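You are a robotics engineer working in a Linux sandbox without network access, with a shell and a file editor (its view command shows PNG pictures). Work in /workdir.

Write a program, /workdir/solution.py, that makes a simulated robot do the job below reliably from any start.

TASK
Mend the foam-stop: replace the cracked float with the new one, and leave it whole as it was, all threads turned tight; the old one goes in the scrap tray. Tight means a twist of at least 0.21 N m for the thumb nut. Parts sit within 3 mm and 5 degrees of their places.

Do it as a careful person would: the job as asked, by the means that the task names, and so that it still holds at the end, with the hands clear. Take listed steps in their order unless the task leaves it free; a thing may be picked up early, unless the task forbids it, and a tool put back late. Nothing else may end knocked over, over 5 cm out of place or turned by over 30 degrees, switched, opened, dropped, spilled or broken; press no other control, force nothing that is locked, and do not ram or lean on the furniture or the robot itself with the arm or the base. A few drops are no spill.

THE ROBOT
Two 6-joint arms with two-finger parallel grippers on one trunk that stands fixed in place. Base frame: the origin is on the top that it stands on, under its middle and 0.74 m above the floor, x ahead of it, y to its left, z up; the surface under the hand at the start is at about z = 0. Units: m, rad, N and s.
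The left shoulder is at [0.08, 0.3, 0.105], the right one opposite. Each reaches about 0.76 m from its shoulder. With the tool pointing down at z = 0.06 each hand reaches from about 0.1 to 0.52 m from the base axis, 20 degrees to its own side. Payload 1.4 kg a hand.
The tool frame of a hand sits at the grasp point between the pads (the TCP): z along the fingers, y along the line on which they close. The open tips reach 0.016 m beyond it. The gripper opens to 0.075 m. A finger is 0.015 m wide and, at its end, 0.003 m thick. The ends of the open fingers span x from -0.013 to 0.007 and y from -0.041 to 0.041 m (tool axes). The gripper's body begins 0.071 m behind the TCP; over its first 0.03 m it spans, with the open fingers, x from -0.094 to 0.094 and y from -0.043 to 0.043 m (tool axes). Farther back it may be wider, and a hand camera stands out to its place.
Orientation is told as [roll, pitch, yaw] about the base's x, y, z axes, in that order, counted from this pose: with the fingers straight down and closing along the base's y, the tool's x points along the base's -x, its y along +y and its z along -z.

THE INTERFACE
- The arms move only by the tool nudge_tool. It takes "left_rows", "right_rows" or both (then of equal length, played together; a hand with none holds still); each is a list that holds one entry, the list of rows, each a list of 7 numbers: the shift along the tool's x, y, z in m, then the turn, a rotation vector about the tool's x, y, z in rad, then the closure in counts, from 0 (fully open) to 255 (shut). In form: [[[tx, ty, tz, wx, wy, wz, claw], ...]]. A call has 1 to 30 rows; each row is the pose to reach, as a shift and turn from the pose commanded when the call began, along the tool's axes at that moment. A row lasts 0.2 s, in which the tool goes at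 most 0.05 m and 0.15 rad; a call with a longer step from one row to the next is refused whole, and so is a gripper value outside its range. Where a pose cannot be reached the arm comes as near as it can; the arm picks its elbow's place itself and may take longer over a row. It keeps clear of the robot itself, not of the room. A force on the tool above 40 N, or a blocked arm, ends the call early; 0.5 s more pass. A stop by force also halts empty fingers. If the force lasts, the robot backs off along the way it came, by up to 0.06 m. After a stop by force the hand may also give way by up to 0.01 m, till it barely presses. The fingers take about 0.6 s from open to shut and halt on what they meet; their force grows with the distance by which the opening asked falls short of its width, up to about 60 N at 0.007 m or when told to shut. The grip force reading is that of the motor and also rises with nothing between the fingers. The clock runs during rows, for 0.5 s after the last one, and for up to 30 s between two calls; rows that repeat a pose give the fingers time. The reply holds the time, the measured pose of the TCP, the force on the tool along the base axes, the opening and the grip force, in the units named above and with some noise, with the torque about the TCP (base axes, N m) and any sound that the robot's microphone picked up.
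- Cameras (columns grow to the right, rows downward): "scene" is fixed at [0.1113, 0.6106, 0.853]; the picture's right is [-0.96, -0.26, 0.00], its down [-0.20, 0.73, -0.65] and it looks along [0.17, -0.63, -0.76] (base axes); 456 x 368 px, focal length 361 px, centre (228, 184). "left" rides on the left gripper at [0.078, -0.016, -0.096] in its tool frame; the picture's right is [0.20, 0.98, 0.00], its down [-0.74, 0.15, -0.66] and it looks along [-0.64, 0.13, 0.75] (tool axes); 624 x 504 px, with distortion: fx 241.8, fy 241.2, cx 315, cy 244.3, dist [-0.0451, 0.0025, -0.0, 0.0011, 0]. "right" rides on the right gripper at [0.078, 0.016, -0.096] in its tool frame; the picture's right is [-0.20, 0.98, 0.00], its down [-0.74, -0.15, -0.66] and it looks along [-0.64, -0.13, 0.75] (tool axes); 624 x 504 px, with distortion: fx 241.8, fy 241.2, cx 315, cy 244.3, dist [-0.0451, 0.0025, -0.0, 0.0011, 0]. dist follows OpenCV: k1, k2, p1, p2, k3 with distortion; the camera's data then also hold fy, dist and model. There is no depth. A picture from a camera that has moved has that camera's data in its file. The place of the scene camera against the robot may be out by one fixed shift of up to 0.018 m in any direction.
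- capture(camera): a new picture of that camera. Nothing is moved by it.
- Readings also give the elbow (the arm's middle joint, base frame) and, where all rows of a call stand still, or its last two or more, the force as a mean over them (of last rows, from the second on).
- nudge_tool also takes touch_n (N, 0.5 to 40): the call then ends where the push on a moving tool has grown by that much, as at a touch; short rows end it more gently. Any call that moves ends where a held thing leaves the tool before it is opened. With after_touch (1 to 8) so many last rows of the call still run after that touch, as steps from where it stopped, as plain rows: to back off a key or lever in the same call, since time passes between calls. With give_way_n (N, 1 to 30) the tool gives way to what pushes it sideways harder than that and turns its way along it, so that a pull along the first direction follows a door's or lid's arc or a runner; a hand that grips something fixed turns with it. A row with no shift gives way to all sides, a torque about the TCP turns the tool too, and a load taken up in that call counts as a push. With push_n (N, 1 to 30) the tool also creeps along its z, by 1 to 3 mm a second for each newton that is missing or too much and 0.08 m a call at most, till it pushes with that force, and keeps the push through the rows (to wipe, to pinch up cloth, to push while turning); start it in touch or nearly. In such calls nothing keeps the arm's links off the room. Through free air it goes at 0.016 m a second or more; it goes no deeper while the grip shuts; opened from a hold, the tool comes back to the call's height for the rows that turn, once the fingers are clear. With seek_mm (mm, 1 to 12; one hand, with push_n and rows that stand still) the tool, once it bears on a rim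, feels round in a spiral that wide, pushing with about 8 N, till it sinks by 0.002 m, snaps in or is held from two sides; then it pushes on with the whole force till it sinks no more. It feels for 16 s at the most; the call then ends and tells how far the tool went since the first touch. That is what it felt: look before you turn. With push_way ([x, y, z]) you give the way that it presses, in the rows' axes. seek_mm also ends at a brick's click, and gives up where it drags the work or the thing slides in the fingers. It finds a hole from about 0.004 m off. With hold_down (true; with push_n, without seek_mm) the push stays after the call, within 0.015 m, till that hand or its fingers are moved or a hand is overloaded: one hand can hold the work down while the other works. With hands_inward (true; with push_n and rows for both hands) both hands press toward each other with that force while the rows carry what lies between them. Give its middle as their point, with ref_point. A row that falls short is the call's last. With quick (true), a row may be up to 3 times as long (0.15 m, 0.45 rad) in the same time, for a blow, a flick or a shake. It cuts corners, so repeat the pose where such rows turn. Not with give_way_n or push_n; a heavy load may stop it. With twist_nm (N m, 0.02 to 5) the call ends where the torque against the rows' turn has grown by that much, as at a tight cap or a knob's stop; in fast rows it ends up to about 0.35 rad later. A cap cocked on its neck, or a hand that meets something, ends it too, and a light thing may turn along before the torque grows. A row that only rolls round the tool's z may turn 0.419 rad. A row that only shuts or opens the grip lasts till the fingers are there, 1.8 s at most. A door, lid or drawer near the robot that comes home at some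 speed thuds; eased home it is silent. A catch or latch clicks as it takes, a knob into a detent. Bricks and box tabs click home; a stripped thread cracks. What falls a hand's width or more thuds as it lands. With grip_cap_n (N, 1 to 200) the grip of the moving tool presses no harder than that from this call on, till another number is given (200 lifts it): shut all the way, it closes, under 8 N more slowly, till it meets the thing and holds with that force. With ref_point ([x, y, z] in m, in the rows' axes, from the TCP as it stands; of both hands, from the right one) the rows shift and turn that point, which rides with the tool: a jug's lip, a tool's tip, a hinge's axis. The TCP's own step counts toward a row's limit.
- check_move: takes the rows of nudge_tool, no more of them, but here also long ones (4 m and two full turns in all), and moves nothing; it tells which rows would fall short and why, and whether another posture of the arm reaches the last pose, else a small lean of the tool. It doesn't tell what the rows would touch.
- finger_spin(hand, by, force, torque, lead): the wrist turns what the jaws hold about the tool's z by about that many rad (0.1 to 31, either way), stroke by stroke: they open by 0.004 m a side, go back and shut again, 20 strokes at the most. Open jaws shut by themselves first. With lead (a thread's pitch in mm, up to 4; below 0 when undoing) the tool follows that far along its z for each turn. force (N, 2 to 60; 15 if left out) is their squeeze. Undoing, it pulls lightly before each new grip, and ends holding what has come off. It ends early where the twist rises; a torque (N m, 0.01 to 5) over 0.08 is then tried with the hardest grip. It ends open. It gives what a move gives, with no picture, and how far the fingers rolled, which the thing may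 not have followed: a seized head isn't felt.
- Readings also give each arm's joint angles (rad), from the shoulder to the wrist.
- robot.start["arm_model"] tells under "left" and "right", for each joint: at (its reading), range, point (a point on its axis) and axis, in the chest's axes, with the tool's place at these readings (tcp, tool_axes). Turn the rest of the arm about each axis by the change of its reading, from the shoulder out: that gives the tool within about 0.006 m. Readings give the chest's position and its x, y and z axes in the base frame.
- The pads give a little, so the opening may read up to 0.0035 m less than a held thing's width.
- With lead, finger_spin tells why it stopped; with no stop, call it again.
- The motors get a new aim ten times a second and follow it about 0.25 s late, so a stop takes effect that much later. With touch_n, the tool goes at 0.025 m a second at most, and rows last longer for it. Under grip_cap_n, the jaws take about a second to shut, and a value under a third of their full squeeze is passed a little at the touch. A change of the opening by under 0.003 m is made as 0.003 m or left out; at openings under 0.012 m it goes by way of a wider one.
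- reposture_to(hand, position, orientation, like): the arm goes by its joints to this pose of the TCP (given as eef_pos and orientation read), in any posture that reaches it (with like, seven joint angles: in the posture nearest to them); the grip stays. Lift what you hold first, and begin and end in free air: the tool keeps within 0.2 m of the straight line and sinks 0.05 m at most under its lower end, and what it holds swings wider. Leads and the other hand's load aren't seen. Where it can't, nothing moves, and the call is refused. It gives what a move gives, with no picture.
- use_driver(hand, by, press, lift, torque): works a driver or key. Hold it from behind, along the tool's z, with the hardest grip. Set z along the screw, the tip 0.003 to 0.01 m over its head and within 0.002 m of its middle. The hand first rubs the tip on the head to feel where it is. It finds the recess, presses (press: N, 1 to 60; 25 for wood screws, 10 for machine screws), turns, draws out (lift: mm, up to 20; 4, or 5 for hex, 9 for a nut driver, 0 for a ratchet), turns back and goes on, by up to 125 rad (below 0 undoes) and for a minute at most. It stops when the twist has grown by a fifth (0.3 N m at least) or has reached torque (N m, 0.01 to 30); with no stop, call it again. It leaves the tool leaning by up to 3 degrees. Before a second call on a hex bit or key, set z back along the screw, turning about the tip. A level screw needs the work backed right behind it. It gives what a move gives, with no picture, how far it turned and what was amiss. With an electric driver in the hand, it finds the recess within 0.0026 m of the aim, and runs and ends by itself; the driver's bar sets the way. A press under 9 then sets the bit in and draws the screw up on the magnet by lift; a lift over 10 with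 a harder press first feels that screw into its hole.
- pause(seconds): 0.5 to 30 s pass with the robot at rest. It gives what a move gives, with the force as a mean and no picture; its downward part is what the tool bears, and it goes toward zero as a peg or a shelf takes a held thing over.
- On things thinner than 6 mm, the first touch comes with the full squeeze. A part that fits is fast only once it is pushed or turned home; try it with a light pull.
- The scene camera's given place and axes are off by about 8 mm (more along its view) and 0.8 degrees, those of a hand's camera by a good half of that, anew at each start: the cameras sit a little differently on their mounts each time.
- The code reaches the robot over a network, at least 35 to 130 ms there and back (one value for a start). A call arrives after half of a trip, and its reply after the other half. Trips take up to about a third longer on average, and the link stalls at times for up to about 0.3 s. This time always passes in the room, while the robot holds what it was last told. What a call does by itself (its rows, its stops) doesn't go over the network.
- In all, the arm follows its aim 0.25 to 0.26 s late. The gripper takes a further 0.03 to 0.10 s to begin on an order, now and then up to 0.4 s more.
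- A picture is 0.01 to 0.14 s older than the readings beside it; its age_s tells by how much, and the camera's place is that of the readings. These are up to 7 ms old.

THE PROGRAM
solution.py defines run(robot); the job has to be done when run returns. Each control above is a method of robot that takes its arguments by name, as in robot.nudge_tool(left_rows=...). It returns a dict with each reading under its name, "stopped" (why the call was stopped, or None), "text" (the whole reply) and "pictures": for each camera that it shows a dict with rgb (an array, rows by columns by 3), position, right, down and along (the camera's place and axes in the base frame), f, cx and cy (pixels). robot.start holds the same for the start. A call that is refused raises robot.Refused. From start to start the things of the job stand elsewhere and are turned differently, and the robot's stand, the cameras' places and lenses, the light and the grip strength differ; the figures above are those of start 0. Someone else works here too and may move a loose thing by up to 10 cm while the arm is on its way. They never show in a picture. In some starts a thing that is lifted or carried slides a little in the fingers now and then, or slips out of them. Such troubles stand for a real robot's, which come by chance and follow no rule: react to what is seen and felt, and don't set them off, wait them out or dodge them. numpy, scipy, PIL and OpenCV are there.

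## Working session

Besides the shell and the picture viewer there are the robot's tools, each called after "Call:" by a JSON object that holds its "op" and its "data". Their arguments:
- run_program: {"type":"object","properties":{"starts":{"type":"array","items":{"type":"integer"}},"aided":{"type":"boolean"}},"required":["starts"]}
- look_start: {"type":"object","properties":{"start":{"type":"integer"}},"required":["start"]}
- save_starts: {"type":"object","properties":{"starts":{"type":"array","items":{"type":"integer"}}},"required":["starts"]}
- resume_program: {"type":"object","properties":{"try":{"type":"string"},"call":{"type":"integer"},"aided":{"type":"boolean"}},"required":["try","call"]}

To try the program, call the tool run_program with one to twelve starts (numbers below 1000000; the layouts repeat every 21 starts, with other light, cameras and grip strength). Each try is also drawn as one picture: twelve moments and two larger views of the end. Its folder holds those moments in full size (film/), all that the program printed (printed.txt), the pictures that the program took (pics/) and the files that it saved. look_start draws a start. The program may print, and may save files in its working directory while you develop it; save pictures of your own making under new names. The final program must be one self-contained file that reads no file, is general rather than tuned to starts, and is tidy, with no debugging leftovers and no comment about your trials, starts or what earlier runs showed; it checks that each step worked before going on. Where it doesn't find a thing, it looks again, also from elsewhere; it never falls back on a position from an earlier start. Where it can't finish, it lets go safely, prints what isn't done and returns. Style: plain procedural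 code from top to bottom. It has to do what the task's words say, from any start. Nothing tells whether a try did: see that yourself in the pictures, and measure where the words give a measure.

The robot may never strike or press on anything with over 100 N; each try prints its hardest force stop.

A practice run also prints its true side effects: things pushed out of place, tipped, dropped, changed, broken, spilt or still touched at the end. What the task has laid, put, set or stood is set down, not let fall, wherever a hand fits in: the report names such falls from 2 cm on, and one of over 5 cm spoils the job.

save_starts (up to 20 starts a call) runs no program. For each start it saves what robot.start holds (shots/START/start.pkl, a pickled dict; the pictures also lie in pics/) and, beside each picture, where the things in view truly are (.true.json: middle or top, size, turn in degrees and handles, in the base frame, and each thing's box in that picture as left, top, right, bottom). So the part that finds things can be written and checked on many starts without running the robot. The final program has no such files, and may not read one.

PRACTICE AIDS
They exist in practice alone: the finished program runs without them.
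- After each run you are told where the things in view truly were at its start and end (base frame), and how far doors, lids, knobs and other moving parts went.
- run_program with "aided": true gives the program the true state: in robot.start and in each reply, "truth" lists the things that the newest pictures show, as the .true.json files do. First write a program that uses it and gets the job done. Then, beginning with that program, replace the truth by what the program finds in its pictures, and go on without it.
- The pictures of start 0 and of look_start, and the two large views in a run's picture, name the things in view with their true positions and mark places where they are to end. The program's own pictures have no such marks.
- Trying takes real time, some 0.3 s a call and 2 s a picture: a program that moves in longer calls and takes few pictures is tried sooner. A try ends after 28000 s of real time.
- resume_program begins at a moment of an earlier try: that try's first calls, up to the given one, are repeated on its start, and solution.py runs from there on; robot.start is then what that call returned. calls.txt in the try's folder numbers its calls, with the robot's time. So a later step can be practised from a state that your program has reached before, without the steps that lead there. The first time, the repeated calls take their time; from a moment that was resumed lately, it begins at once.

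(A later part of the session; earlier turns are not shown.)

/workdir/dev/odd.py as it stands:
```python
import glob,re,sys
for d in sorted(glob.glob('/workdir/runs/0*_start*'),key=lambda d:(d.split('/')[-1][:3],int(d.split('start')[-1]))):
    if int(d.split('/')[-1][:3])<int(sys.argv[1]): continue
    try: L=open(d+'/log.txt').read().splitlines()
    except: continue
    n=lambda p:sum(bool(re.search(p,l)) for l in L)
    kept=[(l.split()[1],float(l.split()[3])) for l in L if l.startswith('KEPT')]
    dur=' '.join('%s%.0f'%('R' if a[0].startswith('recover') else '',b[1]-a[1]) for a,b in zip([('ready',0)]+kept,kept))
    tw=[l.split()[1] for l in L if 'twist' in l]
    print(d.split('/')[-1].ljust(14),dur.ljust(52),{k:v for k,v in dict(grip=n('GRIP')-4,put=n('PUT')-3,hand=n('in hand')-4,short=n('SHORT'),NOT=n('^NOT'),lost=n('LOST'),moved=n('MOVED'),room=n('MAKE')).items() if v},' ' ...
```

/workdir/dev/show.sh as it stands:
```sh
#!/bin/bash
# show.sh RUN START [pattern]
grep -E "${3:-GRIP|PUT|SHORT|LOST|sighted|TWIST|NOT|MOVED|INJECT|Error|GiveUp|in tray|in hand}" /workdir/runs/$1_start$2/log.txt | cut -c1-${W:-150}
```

```bash
cd /workdir/dev; for s in 119 121 122 125 129; do W=170 ./show.sh 056 $s 'TRUE' | tail -1; done; sed -n '/t=398 GRIP/,/t=435 GRIP/p' /workdir/runs/056_start125/log.txt | cut -c1-200; echo; sed -n '/t=480 GRIP/,/t=533 GRIP/p' /workdir/runs/056_start125/log.txt | cut -c1-200
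```

```text
     TRUE thumb nut [0.295, -0.102, 0.158] yaw -78.0 tilt 0
     TRUE thumb nut [0.245, -0.152, 0.158] yaw -77.0 tilt 0
     TRUE thumb nut [0.245, -0.152, 0.158] yaw -76.0 tilt 0
     TRUE thumb nut [0.295, -0.152, 0.158] yaw -174.0 tilt 0
     TRUE thumb nut [0.295, -0.152, 0.158] yaw -81.0 tilt 0
t=398 GRIP right thumb nut cost 4.0 z [ 0.53  0.37 -0.77] at [ 192.37 -517.12   23.36] after 0.0
  fit 60 thumb nut [(0.96, 50)]
  sighted thumb nut [ 198.25 -506.87    0.  ] [-145.77   90.  ] 0.19
     TRUE thumb nut [0.204, -0.511, 0.016] yaw 124.0 tilt 90
t=419 feel 23.4 right [ 190.47 -512.16   23.79] tilt 39.9 y_z 0.0 open 0.0571 grip 0.2 F [-0.1, -0.3, 2.6] M [-0.08, 0.23, 0.07] None
t=422 shut on thumb nut right [ 191.17 -510.89   24.59] tilt 40.5 y_z -0.5 open 0.0307 grip 21.3 F [-0.1, 0.4, 1.5] M [-0.14, 0.11, -0.09] None
     check [ 193.98 -506.29   18.12] [ 0.41 -0.64 -0.65] 8 every row is in reach
t=422 PUT thumb nut [ 198.78 -513.76    0.  ] z [ 0.41 -0.64 -0.65]
t=427 LOST thumb nut right [ 193.23 -507.39   59.06] tilt 43.0 y_z 6.2 open 0.0109 grip 0.1 F [0.4, 0.5, 1.4] M [0.04, 0.01, -0.04] stopped in row 19 (right hand): the held thing left the tool; the co
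     TEXT ['stopped in row 19 (right hand): the held thing left the tool; the commanded pose is now the measured one']
KEPT recover_thumb_nut t 426.6
  fit 61 thumb nut [(0.84, 47)]
  sighted thumb nut [ 208.04 -451.78    0.  ] [-61.67 180.  ] 0.30
     TRUE thumb nut [0.214, -0.449, 0.01] yaw 148.0 tilt 180
  fit 62 thumb nut [(0.87, 39)]
  sighted thumb nut [ 209.2  -452.41    0.  ] [-67.54 180.  ] 0.31
     TRUE thumb nut [0.214, -0.449, 0.01] yaw 148.0 tilt 180
KEPT fasten_thumb_nut t 435.1
     check [ 202.96 -446.04   19.03] [ 0.52 -0.53 -0.67] 4 right hand would fall short: row 2, 3, 4 (row 2: the arm would meet the robot's body; short by 0.003 m and 0.017 rad; no clear posture reache
     check [ 204.82 -444.64   19.03] [ 0.36 -0.65 -0.67] 4 every row is in reach
t=435 GRIP right thumb nut cost 3.7 z [ 0.36 -0.65 -0.67] at [ 204.82 -444.64   19.03] after -1.5707963267948966

t=480 GRIP right thumb nut cost 4.0 z [ 0.53  0.36 -0.77] at [ 183.75 -509.79   23.36] after 0.0
  fit 67 thumb nut [(0.92, 48)]
  sighted thumb nut [ 189.27 -502.1     0.  ] [-147.3   90. ] 0.19
     TRUE thumb nut [0.196, -0.505, 0.016] yaw 123.0 tilt 90
t=496 feel 23.4 right [ 181.11 -506.41   24.48] tilt 40.2 y_z 0.1 open 0.0571 grip 0.1 F [-0.4, 0.0, 3.5] M [-0.1, 0.36, 0.09] None
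t=499 shut on thumb nut right [ 181.88 -506.61   24.4 ] tilt 40.2 y_z -0.4 open 0.0304 grip 20.9 F [0.3, 1.1, 2.5] M [-0.16, 0.19, -0.09] None
     check [ 194.   -506.5    18.65] [ 0.42 -0.64 -0.65] 8 every row is in reach
t=499 PUT thumb nut [ 198.78 -513.76    0.  ] z [ 0.42 -0.64 -0.65]
t=502 LOST thumb nut right [ 182.83 -507.37   62.54] tilt 28.5 y_z 9.7 open 0.0 grip 16.5 F [0.4, 0.6, 0.0] M [-0.02, 0.0, 0.02] stopped in row 6 (right hand): the held thing left the tool; the comman
     TEXT ['stopped in row 6 (right hand): the held thing left the tool; the commanded pose is now the measured one']
KEPT recover_thumb_nut t 501.8
  fit 68 thumb nut [(1.0, 32)]
  sighted thumb nut [ 188.62 -512.15    0.  ] [-147.27   90.  ] 0.33
     TRUE thumb nut [0.194, -0.508, 0.016] yaw 123.0 tilt 90
  fit 69 thumb nut [(1.0, 32)]
  sighted thumb nut [ 188.12 -512.33    0.  ] [-147.25   90.  ] 0.32
     TRUE thumb nut [0.194, -0.508, 0.016] yaw 123.0 tilt 90
KEPT fasten_thumb_nut t 510.8
     check [ 180.19 -517.43   23.36] [ 0.54  0.35 -0.77] 7 every row is in reach
t=511 GRIP right thumb nut cost 4.0 z [ 0.54  0.35 -0.77] at [ 180.19 -517.43   23.36] after 0.0
  fit 70 thumb nut [(0.77, 40)]
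  sighted thumb nut [ 188.6  -503.91    0.  ] [-148.79   90.  ] 0.19
     TRUE thumb nut [0.194, -0.508, 0.016] yaw 123.0 tilt 90
t=519 feel 23.4 right [ 181.51 -507.04   24.25] tilt 40.1 y_z -0.0 open 0.0558 grip 0.0 F [-0.6, -1.6, 3.3] M [-0.1, 0.36, 0.08] None
t=522 shut on thumb nut right [ 181.04 -508.89   24.38] tilt 40.3 y_z -0.3 open 0.0307 grip 21.1 F [0.1, 1.9, 2.7] M [-0.07, 0.28, -0.1] None
     check [ 193.89 -506.59   19.04] [ 0.42 -0.64 -0.65] 8 every row is in reach
t=522 PUT thumb nut [ 198.78 -513.76    0.  ] z [ 0.42 -0.64 -0.65]
     bare [ 198.78 -513.76    0.  ] 1.0 1.0 0.0 0.027470969
t=530 feel 15.0 right [ 194.35 -509.37   21.97] tilt 50.6 y_z 0.6 open 0.0307 grip 21.1 F [0.8, -0.2, 0.5] M [0.0, 0.01, -0.02] stopped in row 7 (right hand): the force on the tool changed by as much 
t=531 feel 15.0 right [ 195.59 -509.5    21.36] tilt 50.6 y_z 0.5 open 0.0307 grip 21.0 F [-0.4, -1.0, 1.8] M [0.04, 0.02, 0.01] None
  fit 71 thumb nut [(0.88, 69)]
  sighted thumb nut [ 200.4  -518.18    0.  ] [0. 0.] 0.15
     TRUE thumb nut [0.205, -0.518, 0.01] yaw 138.0 tilt 0
     check [ 199.98 -517.52   20.44] [ 0.08 -0.13 -0.99] 4 every row is in reach
t=533 GRIP right thumb nut cost 0.2 z [ 0.08 -0.13 -0.99] at [ 199.98 -517.52   20.44] after None
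```

Call:
{"op": "run_program", "data": {"starts": [131,132,133,134,135,136,137,138,139,140,141,142], "aided": true}}

```text
start 131: the program ran to its end; ended at 484 s after 303 calls; force stops 0; side effects: none; picture: runs/057_start131/film.png
truly, at the start (base frame, m): new float middle [0.282, -0.24, 0.02], turned 80.0 degrees; clear chamber middle [0.295, -0.102, 0.087], turned -90.0 degrees; chamber cover middle [0.295, -0.102, 0.136], turned -90.0 degrees; thumb nut middle [0.295, -0.102, 0.158], turned -90.0 degrees; cracked float middle [0.295, -0.102, 0.07], turned -90.0 degrees; scrap tray top [0.431, 0.332, 0.004], turned -93.0 degrees; scrap tray middle [0.431, 0.332, 0.015], turned -93.0 degrees; leaflet middle [0.573, -0.162, 0.133], turned -82.0 degrees; cup of pale blue paint middle [0.155, 0.178, 0.045], turned -78.0 degrees
truly, at the end (base frame, m): new float middle [0.295, -0.102, 0.07], turned 106.0 degrees; clear chamber middle [0.295, -0.103, 0.087], turned -90.0 degrees; chamber cover middle [0.295, -0.103, 0.136], turned -81.0 degrees; thumb nut middle [0.295, -0.102, 0.158], turned -74.0 degrees; cracked float middle [0.432, 0.331, 0.024], turned -25.0 degrees; scrap tray top [0.431, 0.332, 0.004], turned -93.0 degrees; scrap tray middle [0.431, 0.332, 0.015], turned -93.0 degrees; leaflet middle [0.573, -0.162, 0.133], turned -82.0 degrees
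The thumb nut took 6.1 turns and a twist of 0.41 N m.
The new float is in, the thumb nut is tight and the old float is in the scrap tray.

start 132: the program ran to its end; ended at 500 s after 318 calls; force stops 0; side effects: none; picture: runs/057_start132/film.png
truly, at the start (base frame, m): new float middle [0.31, -0.034, 0.02], turned -97.0 degrees; clear chamber middle [0.295, -0.152, 0.087], turned -90.0 degrees; chamber cover middle [0.295, -0.152, 0.136], turned -90.0 degrees; thumb nut middle [0.295, -0.152, 0.158], turned -90.0 degrees; cracked float middle [0.295, -0.152, 0.07], turned -90.0 degrees; scrap tray top [0.425, 0.316, 0.004], turned -57.0 degrees; scrap tray middle [0.425, 0.316, 0.015], turned -57.0 degrees; leaflet middle [0.558, -0.14, 0.133], turned -100.0 degrees; cup of pale blue paint middle [0.155, 0.128, 0.045], turned -78.0 degrees
truly, at the end (base frame, m): new float middle [0.295, -0.151, 0.07], turned -97.0 degrees; clear chamber middle [0.294, -0.152, 0.087], turned -88.0 degrees; chamber cover middle [0.294, -0.152, 0.136], turned 33.0 degrees; thumb nut middle [0.295, -0.152, 0.158], turned -81.0 degrees; cracked float middle [0.428, 0.318, 0.024], turned -24.0 degrees; scrap tray top [0.425, 0.316, 0.004], turned -57.0 degrees; scrap tray middle [0.425, 0.316, 0.015], turned -57.0 degrees; cup of pale blue paint middle [0.155, 0.128, 0.045], turned -78.0 degrees; leaflet middle [0.558, -0.14, 0.133], turned -100.0 degrees
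The thumb nut took 5.8 turns and a twist of 0.37 N m.
The new float is in, the thumb nut is tight and the old float is in the scrap tray.

start 133: the program ran to its end; ended at 505 s after 323 calls; force stops 0; side effects: none; picture: runs/057_start133/film.png
truly, at the start (base frame, m): new float middle [0.163, -0.421, 0.02], turned -44.0 degrees; clear chamber middle [0.295, -0.152, 0.087], turned -90.0 degrees; chamber cover middle [0.295, -0.152, 0.136], turned -90.0 degrees; thumb nut middle [0.295, -0.152, 0.158], turned -90.0 degrees; scrap tray top [0.427, 0.248, 0.004], turned -110.0 degrees; scrap tray middle [0.427, 0.248, 0.015], turned -110.0 degrees; leaflet middle [0.561, -0.25, 0.133], turned -74.0 degrees; cup of pale blue paint middle [0.155, 0.128, 0.045], turned -78.0 degrees
truly, at the end (base frame, m): clear chamber middle [0.296, -0.151, 0.087], turned -87.0 degrees; chamber cover middle [0.295, -0.152, 0.136], turned -66.0 degrees; thumb nut middle [0.295, -0.152, 0.158], turned -70.0 degrees; cracked float middle [0.43, 0.247, 0.024], turned -35.0 degrees; scrap tray top [0.427, 0.248, 0.004], turned -110.0 degrees; scrap tray middle [0.427, 0.248, 0.015], turned -110.0 degrees; cup of pale blue paint middle [0.155, 0.128, 0.045], turned -78.0 degrees; leaflet middle [0.561, -0.25, 0.133], turned -74.0 degrees
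The thumb nut took 6.0 turns and a twist of 0.37 N m.
The new float is in, the thumb nut is tight and the old float is in the scrap tray.

start 134: the program ran to its end; ended at 490 s after 307 calls; force stops 0; side effects: none; picture: runs/057_start134/film.png
truly, at the start (base frame, m): new float middle [0.234, -0.341, 0.02], turned -135.0 degrees; clear chamber middle [0.295, -0.152, 0.087], turned -90.0 degrees; chamber cover middle [0.295, -0.152, 0.136], turned -90.0 degrees; thumb nut middle [0.295, -0.152, 0.158], turned -90.0 degrees; cracked float middle [0.295, -0.152, 0.07], turned -90.0 degrees; scrap tray top [0.417, 0.241, 0.004], turned -61.0 degrees; scrap tray middle [0.417, 0.241, 0.015], turned -61.0 degrees; leaflet middle [0.498, -0.121, 0.133], turned -75.0 degrees; cup of pale blue paint middle [0.155, 0.128, 0.045], turned -78.0 degrees
truly, at the end (base frame, m): new float middle [0.295, -0.153, 0.07], turned -59.0 degrees; clear chamber middle [0.295, -0.152, 0.087], turned -91.0 degrees; chamber cover middle [0.295, -0.152, 0.136], turned -92.0 degrees; thumb nut middle [0.295, -0.152, 0.158], turned -82.0 degrees; cracked float middle [0.417, 0.244, 0.024], turned -36.0 degrees; scrap tray top [0.417, 0.241, 0.004], turned -61.0 degrees; scrap tray middle [0.417, 0.241, 0.015], turned -61.0 degrees; cup of pale blue paint middle [0.155, 0.128, 0.045], turned -78.0 degrees; leaflet middle [0.498, -0.121, 0.133], turned -75.0 degrees
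The thumb nut took 6.1 turns and a twist of 0.37 N m.
The new float is in, the thumb nut is tight and the old float is in the scrap tray.

start 135: the program ran to its end; ended at 480 s after 293 calls; force stops 0; side effects: none; picture: runs/057_start135/film.png
truly, at the start (base frame, m): new float middle [0.219, -0.28, 0.02], turned -73.0 degrees; clear chamber middle [0.295, -0.152, 0.087], turned -90.0 degrees; chamber cover middle [0.295, -0.152, 0.136], turned -90.0 degrees; thumb nut middle [0.295, -0.152, 0.158], turned -90.0 degrees; cracked float middle [0.295, -0.152, 0.07], turned -90.0 degrees; scrap tray top [0.338, 0.245, 0.004], turned -70.0 degrees; scrap tray middle [0.338, 0.245, 0.015], turned -70.0 degrees; cup of pale blue paint middle [0.155, 0.128, 0.045], turned -78.0 degrees; leaflet middle [0.564, -0.004, 0.133], turned -90.0 degrees
truly, at the end (base frame, m): new float middle [0.295, -0.151, 0.07], turned -17.0 degrees; clear chamber middle [0.294, -0.152, 0.087], turned -88.0 degrees; chamber cover middle [0.295, -0.152, 0.136], turned -106.0 degrees; thumb nut middle [0.295, -0.152, 0.158], turned -82.0 degrees; cracked float middle [0.34, 0.246, 0.024], turned -38.0 degrees; scrap tray top [0.338, 0.245, 0.004], turned -70.0 degrees; scrap tray middle [0.338, 0.245, 0.015], turned -70.0 degrees; cup of pale blue paint middle [0.155, 0.128, 0.045], turned -78.0 degrees; leaflet middle [0.564, -0.004, 0.133], turned -90.0 degrees
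The thumb nut took 6.0 turns and a twist of 0.39 N m.
The new float is in, the thumb nut is tight and the old float is in the scrap tray.

start 136: the program ran to its end; ended at 504 s after 312 calls; force stops 0; side effects: none; picture: runs/057_start136/film.png
truly, at the start (base frame, m): new float middle [0.307, -0.311, 0.02], turned 169.0 degrees; clear chamber middle [0.245, -0.152, 0.087], turned -90.0 degrees; chamber cover middle [0.245, -0.152, 0.136], turned -90.0 degrees; thumb nut middle [0.245, -0.152, 0.158], turned -90.0 degrees; cracked float middle [0.245, -0.152, 0.07], turned -90.0 degrees; scrap tray top [0.36, 0.306, 0.004], turned -54.0 degrees; scrap tray middle [0.36, 0.306, 0.015], turned -54.0 degrees; leaflet middle [0.53, -0.052, 0.133], turned -94.0 degrees; cup of pale blue paint middle [0.105, 0.128, 0.045], turned -78.0 degrees
truly, at the end (base frame, m): new float middle [0.244, -0.153, 0.07], turned -150.0 degrees; clear chamber middle [0.246, -0.152, 0.087], turned -85.0 degrees; chamber cover middle [0.246, -0.152, 0.136], turned -124.0 degrees; thumb nut middle [0.245, -0.152, 0.158], turned -79.0 degrees; cracked float middle [0.362, 0.309, 0.024], turned -17.0 degrees; scrap tray top [0.36, 0.306, 0.004], turned -54.0 degrees; scrap tray middle [0.36, 0.306, 0.015], turned -54.0 degrees; cup of pale blue paint middle [0.105, 0.128, 0.045], turned -78.0 degrees; leaflet middle [0.53, -0.052, 0.133], turned -94.0 degrees
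The chamber has left the fingers.
The thumb nut took 6.1 turns and a twist of 0.36 N m.
The new float is in, the thumb nut is tight and the old float is in the scrap tray.

start 137: the program ran to its end; ended at 790 s after 419 calls; force stops 0; side effects: none; picture: runs/057_start137/film.png
truly, at the start (base frame, m): new float middle [0.259, -0.266, 0.02], turned 111.0 degrees; clear chamber middle [0.295, -0.152, 0.087], turned -90.0 degrees; chamber cover middle [0.295, -0.152, 0.136], turned -90.0 degrees; thumb nut middle [0.295, -0.152, 0.158], turned -90.0 degrees; cracked float middle [0.295, -0.152, 0.07], turned -90.0 degrees; scrap tray top [0.385, 0.231, 0.004], turned -109.0 degrees; scrap tray middle [0.385, 0.231, 0.015], turned -109.0 degrees; cup of pale blue paint middle [0.155, 0.128, 0.045], turned -78.0 degrees; leaflet middle [0.614, -0.012, 0.133], turned -92.0 degrees
truly, at the end (base frame, m): new float middle [0.295, -0.152, 0.07], turned 149.0 degrees; clear chamber middle [0.296, -0.152, 0.087], turned -90.0 degrees; chamber cover middle [0.295, -0.152, 0.137], turned -98.0 degrees; thumb nut middle [0.5, -0.106, 0.013], turned -83.0 degrees; cracked float middle [0.386, 0.233, 0.024], turned -39.0 degrees; scrap tray top [0.385, 0.231, 0.004], turned -109.0 degrees; scrap tray middle [0.385, 0.231, 0.015], turned -109.0 degrees; cup of pale blue paint middle [0.155, 0.128, 0.045], turned -78.0 degrees
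The thumb nut has left the fingers.
Trying again: the right hand can't get to where it has to go.
Trying again: the right hand can't get to where it has to go.
Trying again: the right hand can't get to where it has to go.
Trying again: the right hand can't get to where it has to go.
Trying again: the right hand can't get to where it has to go.
Stopped: the thumb nut wasn't found.
Not done: fasten the thumb nut.

start 138: the program ran to its end; ended at 477 s after 295 calls; force stops 0; side effects: none; picture: runs/057_start138/film.png
truly, at the start (base frame, m): new float middle [0.183, -0.192, 0.02], turned 146.0 degrees; clear chamber middle [0.295, -0.152, 0.087], turned -90.0 degrees; chamber cover middle [0.295, -0.152, 0.136], turned -90.0 degrees; thumb nut middle [0.295, -0.152, 0.158], turned -90.0 degrees; cracked float middle [0.295, -0.152, 0.07], turned -90.0 degrees; scrap tray top [0.366, 0.28, 0.004], turned -82.0 degrees; scrap tray middle [0.366, 0.28, 0.015], turned -82.0 degrees; leaflet middle [0.54, -0.194, 0.133], turned -94.0 degrees; cup of pale blue paint middle [0.155, 0.128, 0.045], turned -78.0 degrees
truly, at the end (base frame, m): new float middle [0.295, -0.153, 0.07], turned 167.0 degrees; clear chamber middle [0.296, -0.152, 0.087], turned -90.0 degrees; chamber cover middle [0.295, -0.152, 0.136], turned -90.0 degrees; thumb nut middle [0.295, -0.152, 0.158], turned -77.0 degrees; cracked float middle [0.37, 0.282, 0.024], turned -31.0 degrees; scrap tray top [0.366, 0.28, 0.004], turned -82.0 degrees; scrap tray middle [0.366, 0.28, 0.015], turned -82.0 degrees; cup of pale blue paint middle [0.155, 0.128, 0.045], turned -78.0 degrees; leaflet middle [0.54, -0.194, 0.133], turned -94.0 degrees
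The thumb nut took 6.1 turns and a twist of 0.39 N m.
The new float is in, the thumb nut is tight and the old float is in the scrap tray.

start 139: the program ran to its end; ended at 492 s after 298 calls; force stops 0; side effects: none; picture: runs/057_start139/film.png
truly, at the start (base frame, m): new float middle [0.19, -0.186, 0.02], turned 128.0 degrees; clear chamber middle [0.295, -0.152, 0.087], turned -90.0 degrees; chamber cover middle [0.295, -0.152, 0.136], turned -90.0 degrees; thumb nut middle [0.295, -0.152, 0.158], turned -90.0 degrees; cracked float middle [0.295, -0.152, 0.07], turned -90.0 degrees; scrap tray top [0.353, 0.297, 0.004], turned -88.0 degrees; leaflet middle [0.491, -0.242, 0.133], turned -101.0 degrees; scrap tray middle [0.353, 0.297, 0.015], turned -88.0 degrees; cup of pale blue paint middle [0.155, 0.128, 0.045], turned -78.0 degrees
truly, at the end (base frame, m): chamber cover middle [0.295, -0.152, 0.136], turned -89.0 degrees; thumb nut middle [0.295, -0.152, 0.158], turned -78.0 degrees; cracked float middle [0.36, 0.294, 0.024], turned -28.0 degrees; scrap tray top [0.353, 0.297, 0.004], turned -88.0 degrees; scrap tray middle [0.353, 0.297, 0.015], turned -88.0 degrees; cup of pale blue paint middle [0.155, 0.128, 0.045], turned -78.0 degrees; leaflet middle [0.491, -0.242, 0.133], turned -101.0 degrees
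The thumb nut took 6.0 turns and a twist of 0.37 N m.
The new float is in, the thumb nut is tight and the old float is in the scrap tray.

start 140: the program ran to its end; ended at 477 s after 297 calls; force stops 0; side effects: none; picture: runs/057_start140/film.png
truly, at the start (base frame, m): new float middle [0.35, -0.215, 0.02], turned -96.0 degrees; clear chamber middle [0.295, -0.102, 0.087], turned -90.0 degrees; chamber cover middle [0.295, -0.102, 0.136], turned -90.0 degrees; thumb nut middle [0.295, -0.102, 0.158], turned -90.0 degrees; scrap tray top [0.36, 0.342, 0.004], turned -60.0 degrees; scrap tray middle [0.36, 0.342, 0.015], turned -60.0 degrees; cup of pale blue paint middle [0.155, 0.178, 0.045], turned -78.0 degrees; leaflet middle [0.612, -0.028, 0.133], turned -90.0 degrees
truly, at the end (base frame, m): clear chamber middle [0.296, -0.102, 0.087], turned -92.0 degrees; chamber cover middle [0.295, -0.102, 0.136], turned -134.0 degrees; thumb nut middle [0.295, -0.102, 0.158], turned -117.0 degrees; cracked float middle [0.363, 0.343, 0.024], turned -22.0 degrees; scrap tray top [0.36, 0.342, 0.004], turned -60.0 degrees; scrap tray middle [0.36, 0.342, 0.015], turned -60.0 degrees; cup of pale blue paint middle [0.155, 0.178, 0.045], turned -78.0 degrees
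The thumb nut took 6.2 turns and a twist of 0.37 N m.
The new float is in, the thumb nut is tight and the old float is in the scrap tray.

start 141: the program ran to its end; ended at 602 s after 371 calls; force stops 0; side effects: none; picture: runs/057_start141/film.png
truly, at the start (base frame, m): new float middle [0.331, -0.439, 0.02], turned 148.0 degrees; clear chamber middle [0.295, -0.152, 0.087], turned -90.0 degrees; chamber cover middle [0.295, -0.152, 0.136], turned -90.0 degrees; thumb nut middle [0.295, -0.152, 0.158], turned -90.0 degrees; cracked float middle [0.295, -0.152, 0.07], turned -90.0 degrees; scrap tray top [0.461, 0.326, 0.004], turned -86.0 degrees; scrap tray middle [0.461, 0.326, 0.015], turned -86.0 degrees; leaflet middle [0.544, -0.193, 0.133], turned -77.0 degrees; cup of pale blue paint middle [0.155, 0.128, 0.045], turned -78.0 degrees
truly, at the end (base frame, m): new float middle [0.295, -0.152, 0.07], turned 144.0 degrees; clear chamber middle [0.296, -0.152, 0.087], turned -135.0 degrees; chamber cover middle [0.295, -0.152, 0.136], turned -19.0 degrees; cracked float middle [0.465, 0.328, 0.024], turned -14.0 degrees; scrap tray top [0.461, 0.326, 0.004], turned -86.0 degrees; scrap tray middle [0.461, 0.326, 0.015], turned -86.0 degrees; cup of pale blue paint middle [0.155, 0.128, 0.045], turned -78.0 degrees; leaflet middle [0.544, -0.193, 0.133], turned -77.0 degrees
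The thumb nut has left the fingers.
The chamber has left the fingers.
The thumb nut took 6.1 turns and a twist of 0.39 N m.
The new float is in, the thumb nut is tight and the old float is in the scrap tray.

start 142: the program ran to its end; ended at 510 s after 303 calls; force stops 0; side effects: none; picture: runs/057_start142/film.png
truly, at the start (base frame, m): new float middle [0.189, -0.253, 0.02], turned -115.0 degrees; clear chamber middle [0.245, -0.152, 0.087], turned -90.0 degrees; chamber cover middle [0.245, -0.152, 0.136], turned -90.0 degrees; thumb nut middle [0.245, -0.152, 0.158], turned -90.0 degrees; cracked float middle [0.245, -0.152, 0.07], turned -90.0 degrees; scrap tray top [0.423, 0.302, 0.004], turned -96.0 degrees; scrap tray middle [0.423, 0.302, 0.015], turned -96.0 degrees; leaflet middle [0.426, -0.248, 0.133], turned -93.0 degrees; cup of pale blue paint middle [0.105, 0.128, 0.045], turned -78.0 degrees
truly, at the end (base frame, m): new float middle [0.245, -0.151, 0.07], turned -65.0 degrees; clear chamber middle [0.245, -0.152, 0.087], turned -29.0 degrees; chamber cover middle [0.245, -0.152, 0.136], turned 68.0 degrees; thumb nut middle [0.245, -0.152, 0.158], turned -80.0 degrees; cracked float middle [0.429, 0.303, 0.024], turned -20.0 degrees; scrap tray top [0.423, 0.302, 0.004], turned -96.0 degrees; scrap tray middle [0.423, 0.302, 0.015], turned -96.0 degrees; leaflet middle [0.426, -0.248, 0.133], turned -93.0 degrees; cup of pale blue paint middle [0.105, 0.128, 0.045], turned -78.0 degrees
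The thumb nut took 6.1 turns and a twist of 0.39 N m.
The new float is in, the thumb nut is tight and the old float is in the scrap tray.
```

```bash
cd /workdir/dev; python3 odd.py 057; sed -n '/KEPT fasten/,$p' /workdir/runs/057_start137/log.txt | grep -v "^  fit" | cut -c1-260 | head -150
```

```text
057_start131   40 114 26 28 36 32 26 28                             {} 0.03 -0.02 0.09 0.13 0.12 0.10 0.15 0.20 0.24 0.35 0.41
057_start132   40 118 24 26 38 34 31 26                             {'grip': 1} 0.01 -0.02 0.02 -0.01 -0.03 0.02 -0.02 -0.01 0.01 0.00 -0.03 -0.03 -0.01 -0.03 0.04 -0.04 0.04 0.07 0.08 0.11 0.15 0.25 0.26 0.37
057_start133   71 117 25 25 36 36 24 26                             {'grip': 1, 'hand': 1} 0.01 0.05 0.08 0.06 0.08 0.13 0.16 0.20 0.37
057_start134   40 114 24 27 38 33 27 27                             {} 0.01 -0.02 0.15 0.08 0.05 0.05 0.11 0.18 0.27 0.30 0.34 0.27 0.37
057_start135   42 117 25 26 37 32 26 27                             {} -0.00 0.01 0.02 0.07 0.10 0.11 0.20 0.33 0.30 0.39
057_start136   40 119 24 27 39 31 12 R8 26 27                       {'grip': 1, 'lost': 1} 0.02 0.09 0.04 0.02 0.12 0.17 0.23 0.36
057_start137   42 127 24 26 35 30 33 26 17 R25 18 89 54 45 45 148   {'grip': 11, 'hand': -1, 'short': 18, 'lost': 1, 'moved': 2} 
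057_start138   37 114 24 27 38 33 26 26                             {} 0.03 0.00 -0.01 0.01 0.10 0.09 0.14 0.12 0.21 0.25 0.33 0.39
057_start139   37 124 25 27 39 34 26 27                             {} 0.02 0.03 0.09 0.05 0.14 0.18 0.23 0.31 0.37
057_start140   40 116 25 27 35 32 26 29                             {} 0.22 0.19 0.25 0.37
057_start141   38 104 R22 0 24 22 R14 0 38 34 50 27                 {'grip': 3, 'put': 3, 'short': 1, 'lost': 2} 0.05 0.10 0.09 0.17 0.17 0.24 0.33 0.39
057_start142   42 119 27 33 40 33 35 31                             {} 0.06 0.08 0.11 0.17 0.21 0.36 0.36 0.39
KEPT fasten_thumb_nut t 343.0
     check [ 186.43 -497.28   20.44] [ 0.08 -0.13 -0.99] 7 every row is in reach
t=343 GRIP right thumb nut cost 0.2 z [ 0.08 -0.13 -0.99] at [ 186.43 -497.28   20.44] after None
  sighted thumb nut [ 185.8  -497.31    0.  ] [0. 0.] 0.16
     TRUE thumb nut [0.192, -0.497, 0.01] yaw -87.0 tilt 0
t=352 feel 20.4 right [ 186.15 -495.87   19.9 ] tilt 9.1 y_z 0.2 open 0.0574 grip 0.0 F [-0.2, -0.3, -0.5] M [0.04, 0.02, 0.04] None
t=355 shut on thumb nut right [ 186.02 -495.71   19.18] tilt 8.7 y_z -0.1 open 0.0314 grip 20.8 F [0.3, 0.1, 0.0] M [0.03, 0.0, -0.01] None
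t=360 LOST thumb nut right [ 318.99 -239.03  155.22] tilt 8.6 y_z 0.2 open 0.0163 grip 0.1 F [-0.8, -1.9, -0.3] M [0.01, 0.01, 0.0] stopped in row 22 (right hand): the held thing left the tool; the commanded pose is now the measured one
     TEXT ['heard: thud', 'stopped in row 22 (right hand): the held thing left the tool; the commanded pose is now the measured one']
KEPT recover_thumb_nut t 360.3
     seated thumb nut [-0.05  0.14  1.62]
     TRUE thumb nut [0.5, -0.106, 0.013] yaw -85.0 tilt 37
     seated thumb nut [0.   0.13 7.91]
     TRUE thumb nut [0.5, -0.106, 0.013] yaw -85.0 tilt 37
  on cover [ 17.26 -11.58   0.  ] 0.4298406 0.1626677
     TRUE thumb nut [0.5, -0.106, 0.013] yaw -85.0 tilt 37
  sighted thumb nut [ 496.41 -113.34    0.  ] [59.05 52.  ] 0.40
     TRUE thumb nut [0.5, -0.106, 0.013] yaw -85.0 tilt 37
  sighted thumb nut [ 482.13 -121.63    0.  ] [57.56 52.  ] 0.48
     TRUE thumb nut [0.5, -0.106, 0.013] yaw -85.0 tilt 37
KEPT fasten_thumb_nut t 385.4
     check [ 483.39 -119.64   26.45] [ 0.  0. -1.] 6 every row is in reach
t=385 GRIP right thumb nut cost 4.9 z [ 0.  0. -1.] at [ 483.39 -119.64   26.45] after 0.0
t=394 SHORT of [ 483.39 -119.64   66.45] right [ 455.46 -136.63   60.18] tilt 2.4 y_z -0.7 open 0.0587 grip 0.1 F [3.4, 0.9, -0.1] M [-0.01, 0.02, 0.03] None
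     TEXT []
t=399 SHORT of [ 483.39 -119.64   66.45] right [ 460.56 -139.22   68.33] tilt 4.1 y_z -3.8 open 0.0587 grip 0.0 F [-1.7, -1.5, -0.3] M [-0.01, 0.01, -0.01] None
     TEXT []
t=403 SHORT of [ 483.39 -119.64   66.45] right [ 457.17 -139.45   66.61] tilt 3.2 y_z -3.1 open 0.0587 grip 0.1 F [-0.2, -0.1, 0.7] M [-0.01, -0.01, 0.02] None
     TEXT []
KEPT fasten_thumb_nut t 402.9
     check [ 481.67 -122.35   19.28] [ 0.34  0.54 -0.77] 4 every row is in reach
t=403 GRIP right thumb nut cost 8.6 z [ 0.34  0.54 -0.77] at [ 481.67 -122.35   19.28] after 0.9075712110370514
  sighted thumb nut [ 496.68 -113.19    0.  ] [58.03 52.  ] 0.40
     TRUE thumb nut [0.5, -0.106, 0.013] yaw -85.0 tilt 37
  sighted thumb nut [ 502.87 -104.06    0.  ] [40.65 52.  ] 0.46
     TRUE thumb nut [0.5, -0.106, 0.013] yaw -85.0 tilt 37
     check [ 504.01 -103.08   20.37] [ 0.13  0.11 -0.98] 5 every row is in reach
t=433 GRIP right thumb nut cost 7.5 z [ 0.13  0.11 -0.98] at [ 504.01 -103.08   20.37] after 0.9075712110370514
t=441 SHORT of [ 504.01 -103.08   60.37] right [ 481.05 -120.56   57.62] tilt 9.6 y_z -2.5 open 0.0587 grip 0.0 F [2.6, 1.0, 0.9] M [0.0, -0.01, 0.01] None
     TEXT []
t=446 MOVED leaflet [0.614, -0.012, 0.133] [0.624, -0.012, 0.133]
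t=452 SHORT of [ 361.85 -166.5   210.  ] right [ 324.58 -182.83  185.78] tilt 15.4 y_z -2.4 open 0.0587 grip 0.1 F [0.5, 0.5, 1.4] M [-0.02, 0.02, 0.02] None
     TEXT []
  sighted thumb nut [ 496.6  -112.82    0.  ] [59.22 52.  ] 0.40
     TRUE thumb nut [0.5, -0.106, 0.013] yaw -83.0 tilt 38
  sighted thumb nut [ 502.77 -104.67    0.  ] [41.96 52.  ] 0.46
     TRUE thumb nut [0.5, -0.106, 0.013] yaw -83.0 tilt 38
t=483 SHORT of [ 503.88 -103.67   60.37] right [ 481.29 -122.26   58.85] tilt 9.8 y_z -2.7 open 0.0587 grip 0.1 F [0.2, -0.3, 1.1] M [-0.01, 0.03, 0.0] None
     TEXT []
t=488 SHORT of [ 503.88 -103.67   60.37] right [ 482.17 -124.29   57.92] tilt 9.7 y_z -2.5 open 0.0587 grip 0.0 F [1.4, 0.4, 1.2] M [-0.02, 0.0, -0.05] None
     TEXT []
t=492 SHORT of [ 503.88 -103.67   60.37] right [ 477.85 -124.82   53.18] tilt 8.8 y_z -2.0 open 0.0587 grip 0.1 F [1.2, 1.6, -0.1] M [-0.01, 0.0, -0.01] None
     TEXT []
KEPT fasten_thumb_nut t 492.2
     check [ 502.13 -105.24   19.28] [ 0.48  0.43 -0.77] 4 every row is in reach
t=492 GRIP right thumb nut cost 8.8 z [ 0.48  0.43 -0.77] at [ 502.13 -105.24   19.28] after 0.9075712110370514
  sighted thumb nut [ 496.76 -112.69    0.  ] [57.13 52.  ] 0.40
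     TRUE thumb nut [0.5, -0.106, 0.013] yaw -83.0 tilt 38
  sighted thumb nut [ 502.94 -104.36    0.  ] [40.2 52. ] 0.46
     TRUE thumb nut [0.5, -0.106, 0.013] yaw -83.0 tilt 38
t=531 feel 19.3 right [ 501.05 -105.19   26.74] tilt 39.6 y_z 0.2 open 0.0587 grip 0.0 F [-0.6, 1.1, -0.6] M [0.0, 0.01, 0.01] stopped in row 6 (right hand): the force on the tool changed by as much as was asked; the commanded pose now lies on the row's line, 
t=532 feel 19.3 right [ 505.12 -103.57   26.86] tilt 40.8 y_z -0.2 open 0.0587 grip 0.0 F [0.0, -0.3, 1.9] M [-0.07, 0.02, -0.01] None
     check [ 504.08 -103.39   20.37] [ 0.13  0.11 -0.98] 4 every row is in reach
t=532 GRIP right thumb nut cost 11.5 z [ 0.13  0.11 -0.98] at [ 504.08 -103.39   20.37] after 0.9075712110370514
t=537 SHORT of [ 504.08 -103.39   60.37] right [ 481.25 -123.38   52.19] tilt 9.3 y_z -2.2 open 0.0587 grip 0.1 F [-0.1, 1.1, -0.2] M [0.01, -0.01, -0.03] None
     TEXT []
t=542 SHORT of [ 504.08 -103.39   60.37] right [ 479.56 -122.7    59.68] tilt 9.7 y_z -2.8 open 0.0587 grip 0.1 F [2.3, 1.4, 0.1] M [-0.05, 0.01, 0.01] None
     TEXT []
t=546 SHORT of [ 504.08 -103.39   60.37] right [ 478.96 -122.7    52.89] tilt 9.5 y_z -2.3 open 0.0587 grip 0.1 F [-0.2, 0.2, 0.3] M [-0.02, 0.01, -0.02] None
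     TEXT []
KEPT fasten_thumb_nut t 546.2
     check [ 502.29 -104.91   19.28] [ 0.49  0.41 -0.77] 4 every row is in reach
t=546 GRIP right thumb nut cost 12.7 z [ 0.49  0.41 -0.77] at [ 502.29 -104.91   19.28] after 0.9075712110370514
t=550 MOVED leaflet [0.624, -0.012, 0.133] [0.627, -0.01, 0.133]
  sighted thumb nut [ 497.63 -112.3     0.  ] [58.45 52.  ] 0.40
     TRUE thumb nut [0.5, -0.106, 0.013] yaw -83.0 tilt 38
  sighted thumb nut [ 498.04 -106.62    0.  ] [32.43 90.  ] 0.46
     TRUE thumb nut [0.5, -0.106, 0.013] yaw -83.0 tilt 38
     check [ 499.84 -105.48   20.62] [ 0.15  0.09 -0.98] 5 every row is in reach
t=575 GRIP right thumb nut cost 15.5 z [ 0.15  0.09 -0.98] at [ 499.84 -105.48   20.62] after 1.5707963267948966
t=583 SHORT of [ 499.84 -105.48   60.62] right [ 479.   -121.69   62.61] tilt 10.5 y_z -3.0 open 0.0587 grip 0.0 F [2.0, 0.8, 0.9] M [-0.04, -0.02, -0.02] None
     TEXT []
t=587 SHORT of [ 499.84 -105.48   60.62] right [ 474.75 -125.98   53.72] tilt 9.7 y_z -2.2 open 0.0587 grip 0.1 F [0.1, 0.8, 0.3] M [-0.02, 0.03, 0.01] None
     TEXT []
t=591 SHORT of [ 499.84 -105.48   60.62] right [ 476.   -124.48   56.95] tilt 9.9 y_z -2.7 open 0.0587 grip 0.0 F [-1.1, -0.5, -0.4] M [-0.02, 0.01, -0.05] None
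     TEXT []
KEPT fasten_thumb_nut t 591.4
     check [ 497.86 -106.74   19.53] [ 0.54  0.34 -0.77] 4 every row is in reach
t=591 GRIP right thumb nut cost 16.3 z [ 0.54  0.34 -0.77] at [ 497.86 -106.74   19.53] after 1.5707963267948966
  sighted thumb nut [ 496.46 -111.38    0.  ] [59.58 52.  ] 0.40
     TRUE thumb nut [0.5, -0.106, 0.013] yaw -83.0 tilt 38
  sighted thumb nut [ 504.16 -104.49    0.  ] [41.49 52.  ] 0.46
     TRUE thumb nut [0.5, -0.106, 0.013] yaw -83.0 tilt 38
     check [ 505.28 -103.5    20.37] [ 0.13  0.12 -0.98] 5 every row is in reach
t=618 GRIP right thumb nut cost 19.5 z [ 0.13  0.12 -0.98] at [ 505.28 -103.5    20.37] after 0.9075712110370514
t=628 SHORT of [ 505.28 -103.5    60.37] right [ 480.75 -122.44   55.72] tilt 9.2 y_z -2.6 open 0.0587 grip 0.0 F [-3.4, -1.2, -0.2] M [0.03, 0.0, 0.01] None
     TEXT []
t=632 SHORT of [ 505.28 -103.5    60.37] right [ 482.92 -122.97   50.38] tilt 8.8 y_z -1.8 open 0.0587 grip 0.0 F [3.1, 0.3, 0.0] M [0.02, 0.04, 0.0] None
     TEXT []
t=637 SHORT of [ 505.28 -103.5    60.37] right [ 483.03 -124.93   67.28] tilt 10.9 y_z -3.1 open 0.0587 grip 0.1 F [0.2, -0.1, -0.2] M [-0.01, -0.01, 0.0] None
     TEXT []
KEPT fasten_thumb_nut t 636.6
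     check [ 503.52 -105.05   19.28] [ 0.48  0.43 -0.77] 4 every row is in reach
t=637 GRIP right thumb nut cost 20.7 z [ 0.48  0.43 -0.77] at [ 503.52 -105.05   19.28] after 0.9075712110370514
t=641 SHORT of [ 503.52 -105.05   59.28] right [ 481.92 -120.97   44.65] tilt 38.5 y_z -3.5 open 0.0587 grip 0.0 F [1.2, 0.2, 1.1] M [-0.06, 0.04, 0.06] None
     TEXT []
  sighted thumb nut [ 502.64 -103.84    0.  ] [42.37 52.  ] 0.46
     TRUE thumb nut [0.5, -0.106, 0.013] yaw -83.0 tilt 38
  sighted thumb nut [ 483.55 -121.12    0.  ] [55.94 52.  ] 0.48
     TRUE thumb nut [0.5, -0.106, 0.013] yaw -83.0 tilt 38
  sighted thumb nut [484.33 -90.07   0.  ] [51.3 52. ] 0.51
     TRUE thumb nut [0.5, -0.106, 0.013] yaw -83.0 tilt 38
Traceback (most recent call last):
  File "solution.py", line 1890, in run
    do(job, part)
    ~~^^^^^^^^^^^
  File "solution.py", line 1794, in fasten
    put_on(job, nut)
    ~~~~~~^^^^^^^^^^
  File "solution.py", line 1632, in put_on
    fetch(job, "right", part)
    ~~~~~^^^^^^^^^^^^^^^^^^^^
  File "solution.py", line 1497, in fetch
    if take_from_table(job, taker, part, P, T):
       ~~~~~~~~~~~~~~~^^^^^^^^^^^^^^^^^^^^^^^^
  File "solution.py", line 1454, in take_from_table
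    find_part(job, part, before[0], [survey(job, hand)])
    ~~~~~~~~~^^^^^^^^^^^^^^^^^^^^^^^^^^^^^^^^^^^^^^^^^^^
  File "solution.py", line 1314, in find_part
    raise GiveUp("the %s wasn't found" % part.name)
<run_path>.GiveUp: the thumb nut wasn't found

     TEXT []
KEPT failed t 784.3
scene [('new float', [0.295, -0.152, 0.07], 0), ('clear chamber', [0.296, -0.152, 0.087], 0), ('chamber cover', [0.295, -0.152, 0.137], 0), ('thumb nut', [0.5, -0.106, 0.013], 38), ('cracked float', [0.386, 0.233, 0.024], 0), ('cup of pale blue paint', [0.155,
right [('new float', [0.295, -0.152, 0.07], 0), ('clear chamber', [0.296, -0.152, 0.087], 0), ('chamber cover', [0.295, -0.152, 0.137], 0), ('thumb nut', [0.5, -0.106, 0.013], 38), ('cracked float', [0.386, 0.233, 0.024], 0), ('cup of pale blue paint', [0.155,
left [('new float', [0.295, -0.152, 0.07], 0), ('clear chamber', [0.296, -0.152, 0.087], 0), ('chamber cover', [0.295, -0.152, 0.137], 0), ('thumb nut', [0.5, -0.106, 0.013], 38), ('cracked float', [0.386, 0.233, 0.024], 0), ('cup of pale blue paint', [0.155, 
```

```bash
cd /workdir/dev; ls; wc -l p1_geom.py p2_vis.py p3_arm.py p4_parts.py p5_job.py; ls /workdir/runs/057_start137 /workdir/runs/057_start137/pics | head -120
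```

```text
build.py
c1.py
c2.py
c3.py
crop.py
dbg.py
ds.py
ds2.py
ds3.py
ds4.py
ds5.py
ds6.py
e1.py
e10.py
e2.py
e3.py
e4.py
e5.py
e6.py
e7.py
e8.py
e9.py
ed.py
fitm.py
g1.py
g2.py
g3.py
g4.py
g5.py
g6.py
g7.py
h1.py
h2.py
h3.py
inject.py
k1.py
k2.py
k3.py
k4.py
kin.py
lint.py
m1.py
m2.py
m3.py
mont.py
odd.py
off.pkl
old
p1_geom.py
p2_vis.py
p3_arm.py
p4_parts.py
p5_job.py
r1.py
r2.py
r3.py
s1.py
sfm.py
show.sh
slips.py
t1.py
t10.py
t11.py
t12.py
t13.py
t14.py
t15.py
t16.py
t17.py
t18.py
t19.py
t2.py
t20.py
t21.py
t22.py
t23.py
t24.py
t25.py
t3.py
t4.py
t5.py
t6.py
t7.py
t8.py
t9.py
vm.py
w1.py
w10.py
w2.py
w3.py
w4.py
w5.py
w6.py
w7.py
w8.py
w9.py
  117 p1_geom.py
  228 p2_vis.py
  302 p3_arm.py
  375 p4_parts.py
  893 p5_job.py
 1915 total
/workdir/runs/057_start137:
calls.txt
d001_tool.jpg
d002_guess_unit.jpg
d003_tool.jpg
d004_guess_unit.jpg
d005_unit.jpg
d006_tool.jpg
d007_unit.jpg
d008_tool.jpg
d009_unit.jpg
d010_tool.jpg
d011_unit.jpg
d012_tool.jpg
d013_unit.jpg
d014_tool.jpg
d015_unit.jpg
d016_tool.jpg
d017_unit.jpg
d018_tool.jpg
d019_unit.jpg
d020_tool.jpg
d021_unit.jpg
d022_tool.jpg
d023_unit.jpg
d024_tray.jpg
d025_new_float.jpg
d026_new_float.jpg
d027_new_float.jpg
d028_new_float.jpg
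d029_unit.jpg
d030_thumb_nut.jpg
d031_unit.jpg
d032_cover.jpg
d033_unit.jpg
d034_unit.jpg
d035_tray.jpg
d036_tray.jpg
d037_new_float.jpg
d038_unit.jpg
d039_held_new_float.jpg
d040_unit.jpg
d041_seated_new_float.jpg
d042_chamber.jpg
d043_unit.jpg
d044_held_chamber.jpg
d045_unit.jpg
d046_seated_chamber.jpg
d047_cover.jpg
d048_unit.jpg
d049_held_cover.jpg
d050_unit.jpg
d051_seated_cover.jpg
d052_thumb_nut.jpg
d053_unit.jpg
d054_seated_thumb_nut.jpg
d055_unit.jpg
d056_seated_thumb_nut.jpg
d057_unit.jpg
d058_on_cover.jpg
d059_thumb_nut.jpg
d060_thumb_nut.jpg
d061_thumb_nut.jpg
d062_thumb_nut.jpg
d063_thumb_nut.jpg
d064_thumb_nut.jpg
d065_thumb_nut.jpg
d066_thumb_nut.jpg
d067_thumb_nut.jpg
d068_thumb_nut.jpg
d069_thumb_nut.jpg
d070_thumb_nut.jpg
d071_thumb_nut.jpg
d072_thumb_nut.jpg
d073_thumb_nut.jpg
d074_thumb_nut.jpg
d075_thumb_nut.jpg
d076_thumb_nut.jpg
d077_thumb_nut.jpg
d078_thumb_nut.jpg
d079_thumb_nut.jpg
d080_thumb_nut.jpg
d081_thumb_nut.jpg
d082_thumb_nut.jpg
d083_thumb_nut.jpg
d084_thumb_nut.jpg
d085_thumb_nut.jpg
d086_thumb_nut.jpg
d087_thumb_nut.jpg
d088_thumb_nut.jpg
d089_thumb_nut.jpg
d090_thumb_nut.jpg
d091_thumb_nut.jpg
d092_thumb_nut.jpg
d093_thumb_nut.jpg
d094_thumb_nut.jpg
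d095_thumb_nut.jpg
d096_thumb_nut.jpg
d097_thumb_nut.jpg
d098_thumb_nut.jpg
d099_thumb_nut.jpg
d100_thumb_nut.jpg
d101_thumb_nut.jpg
d102_thumb_nut.jpg
d103_thumb_nut.jpg
d104_thumb_nut.jpg
d105_thumb_nut.jpg
d106_thumb_nut.jpg
d107_thumb_nut.jpg
d108_thumb_nut.jpg
d109_thumb_nut.jpg
d110_thumb_nut.jpg
d111_thumb_nut.jpg
d112_thumb_nut.jpg
d113_thumb_nut.jpg
d114_thumb_nut.jpg
d115_thumb_nut.jpg
d116_thumb_nut.jpg
d117_thumb_nut.jpg
d118_thumb_nut.jpg
```

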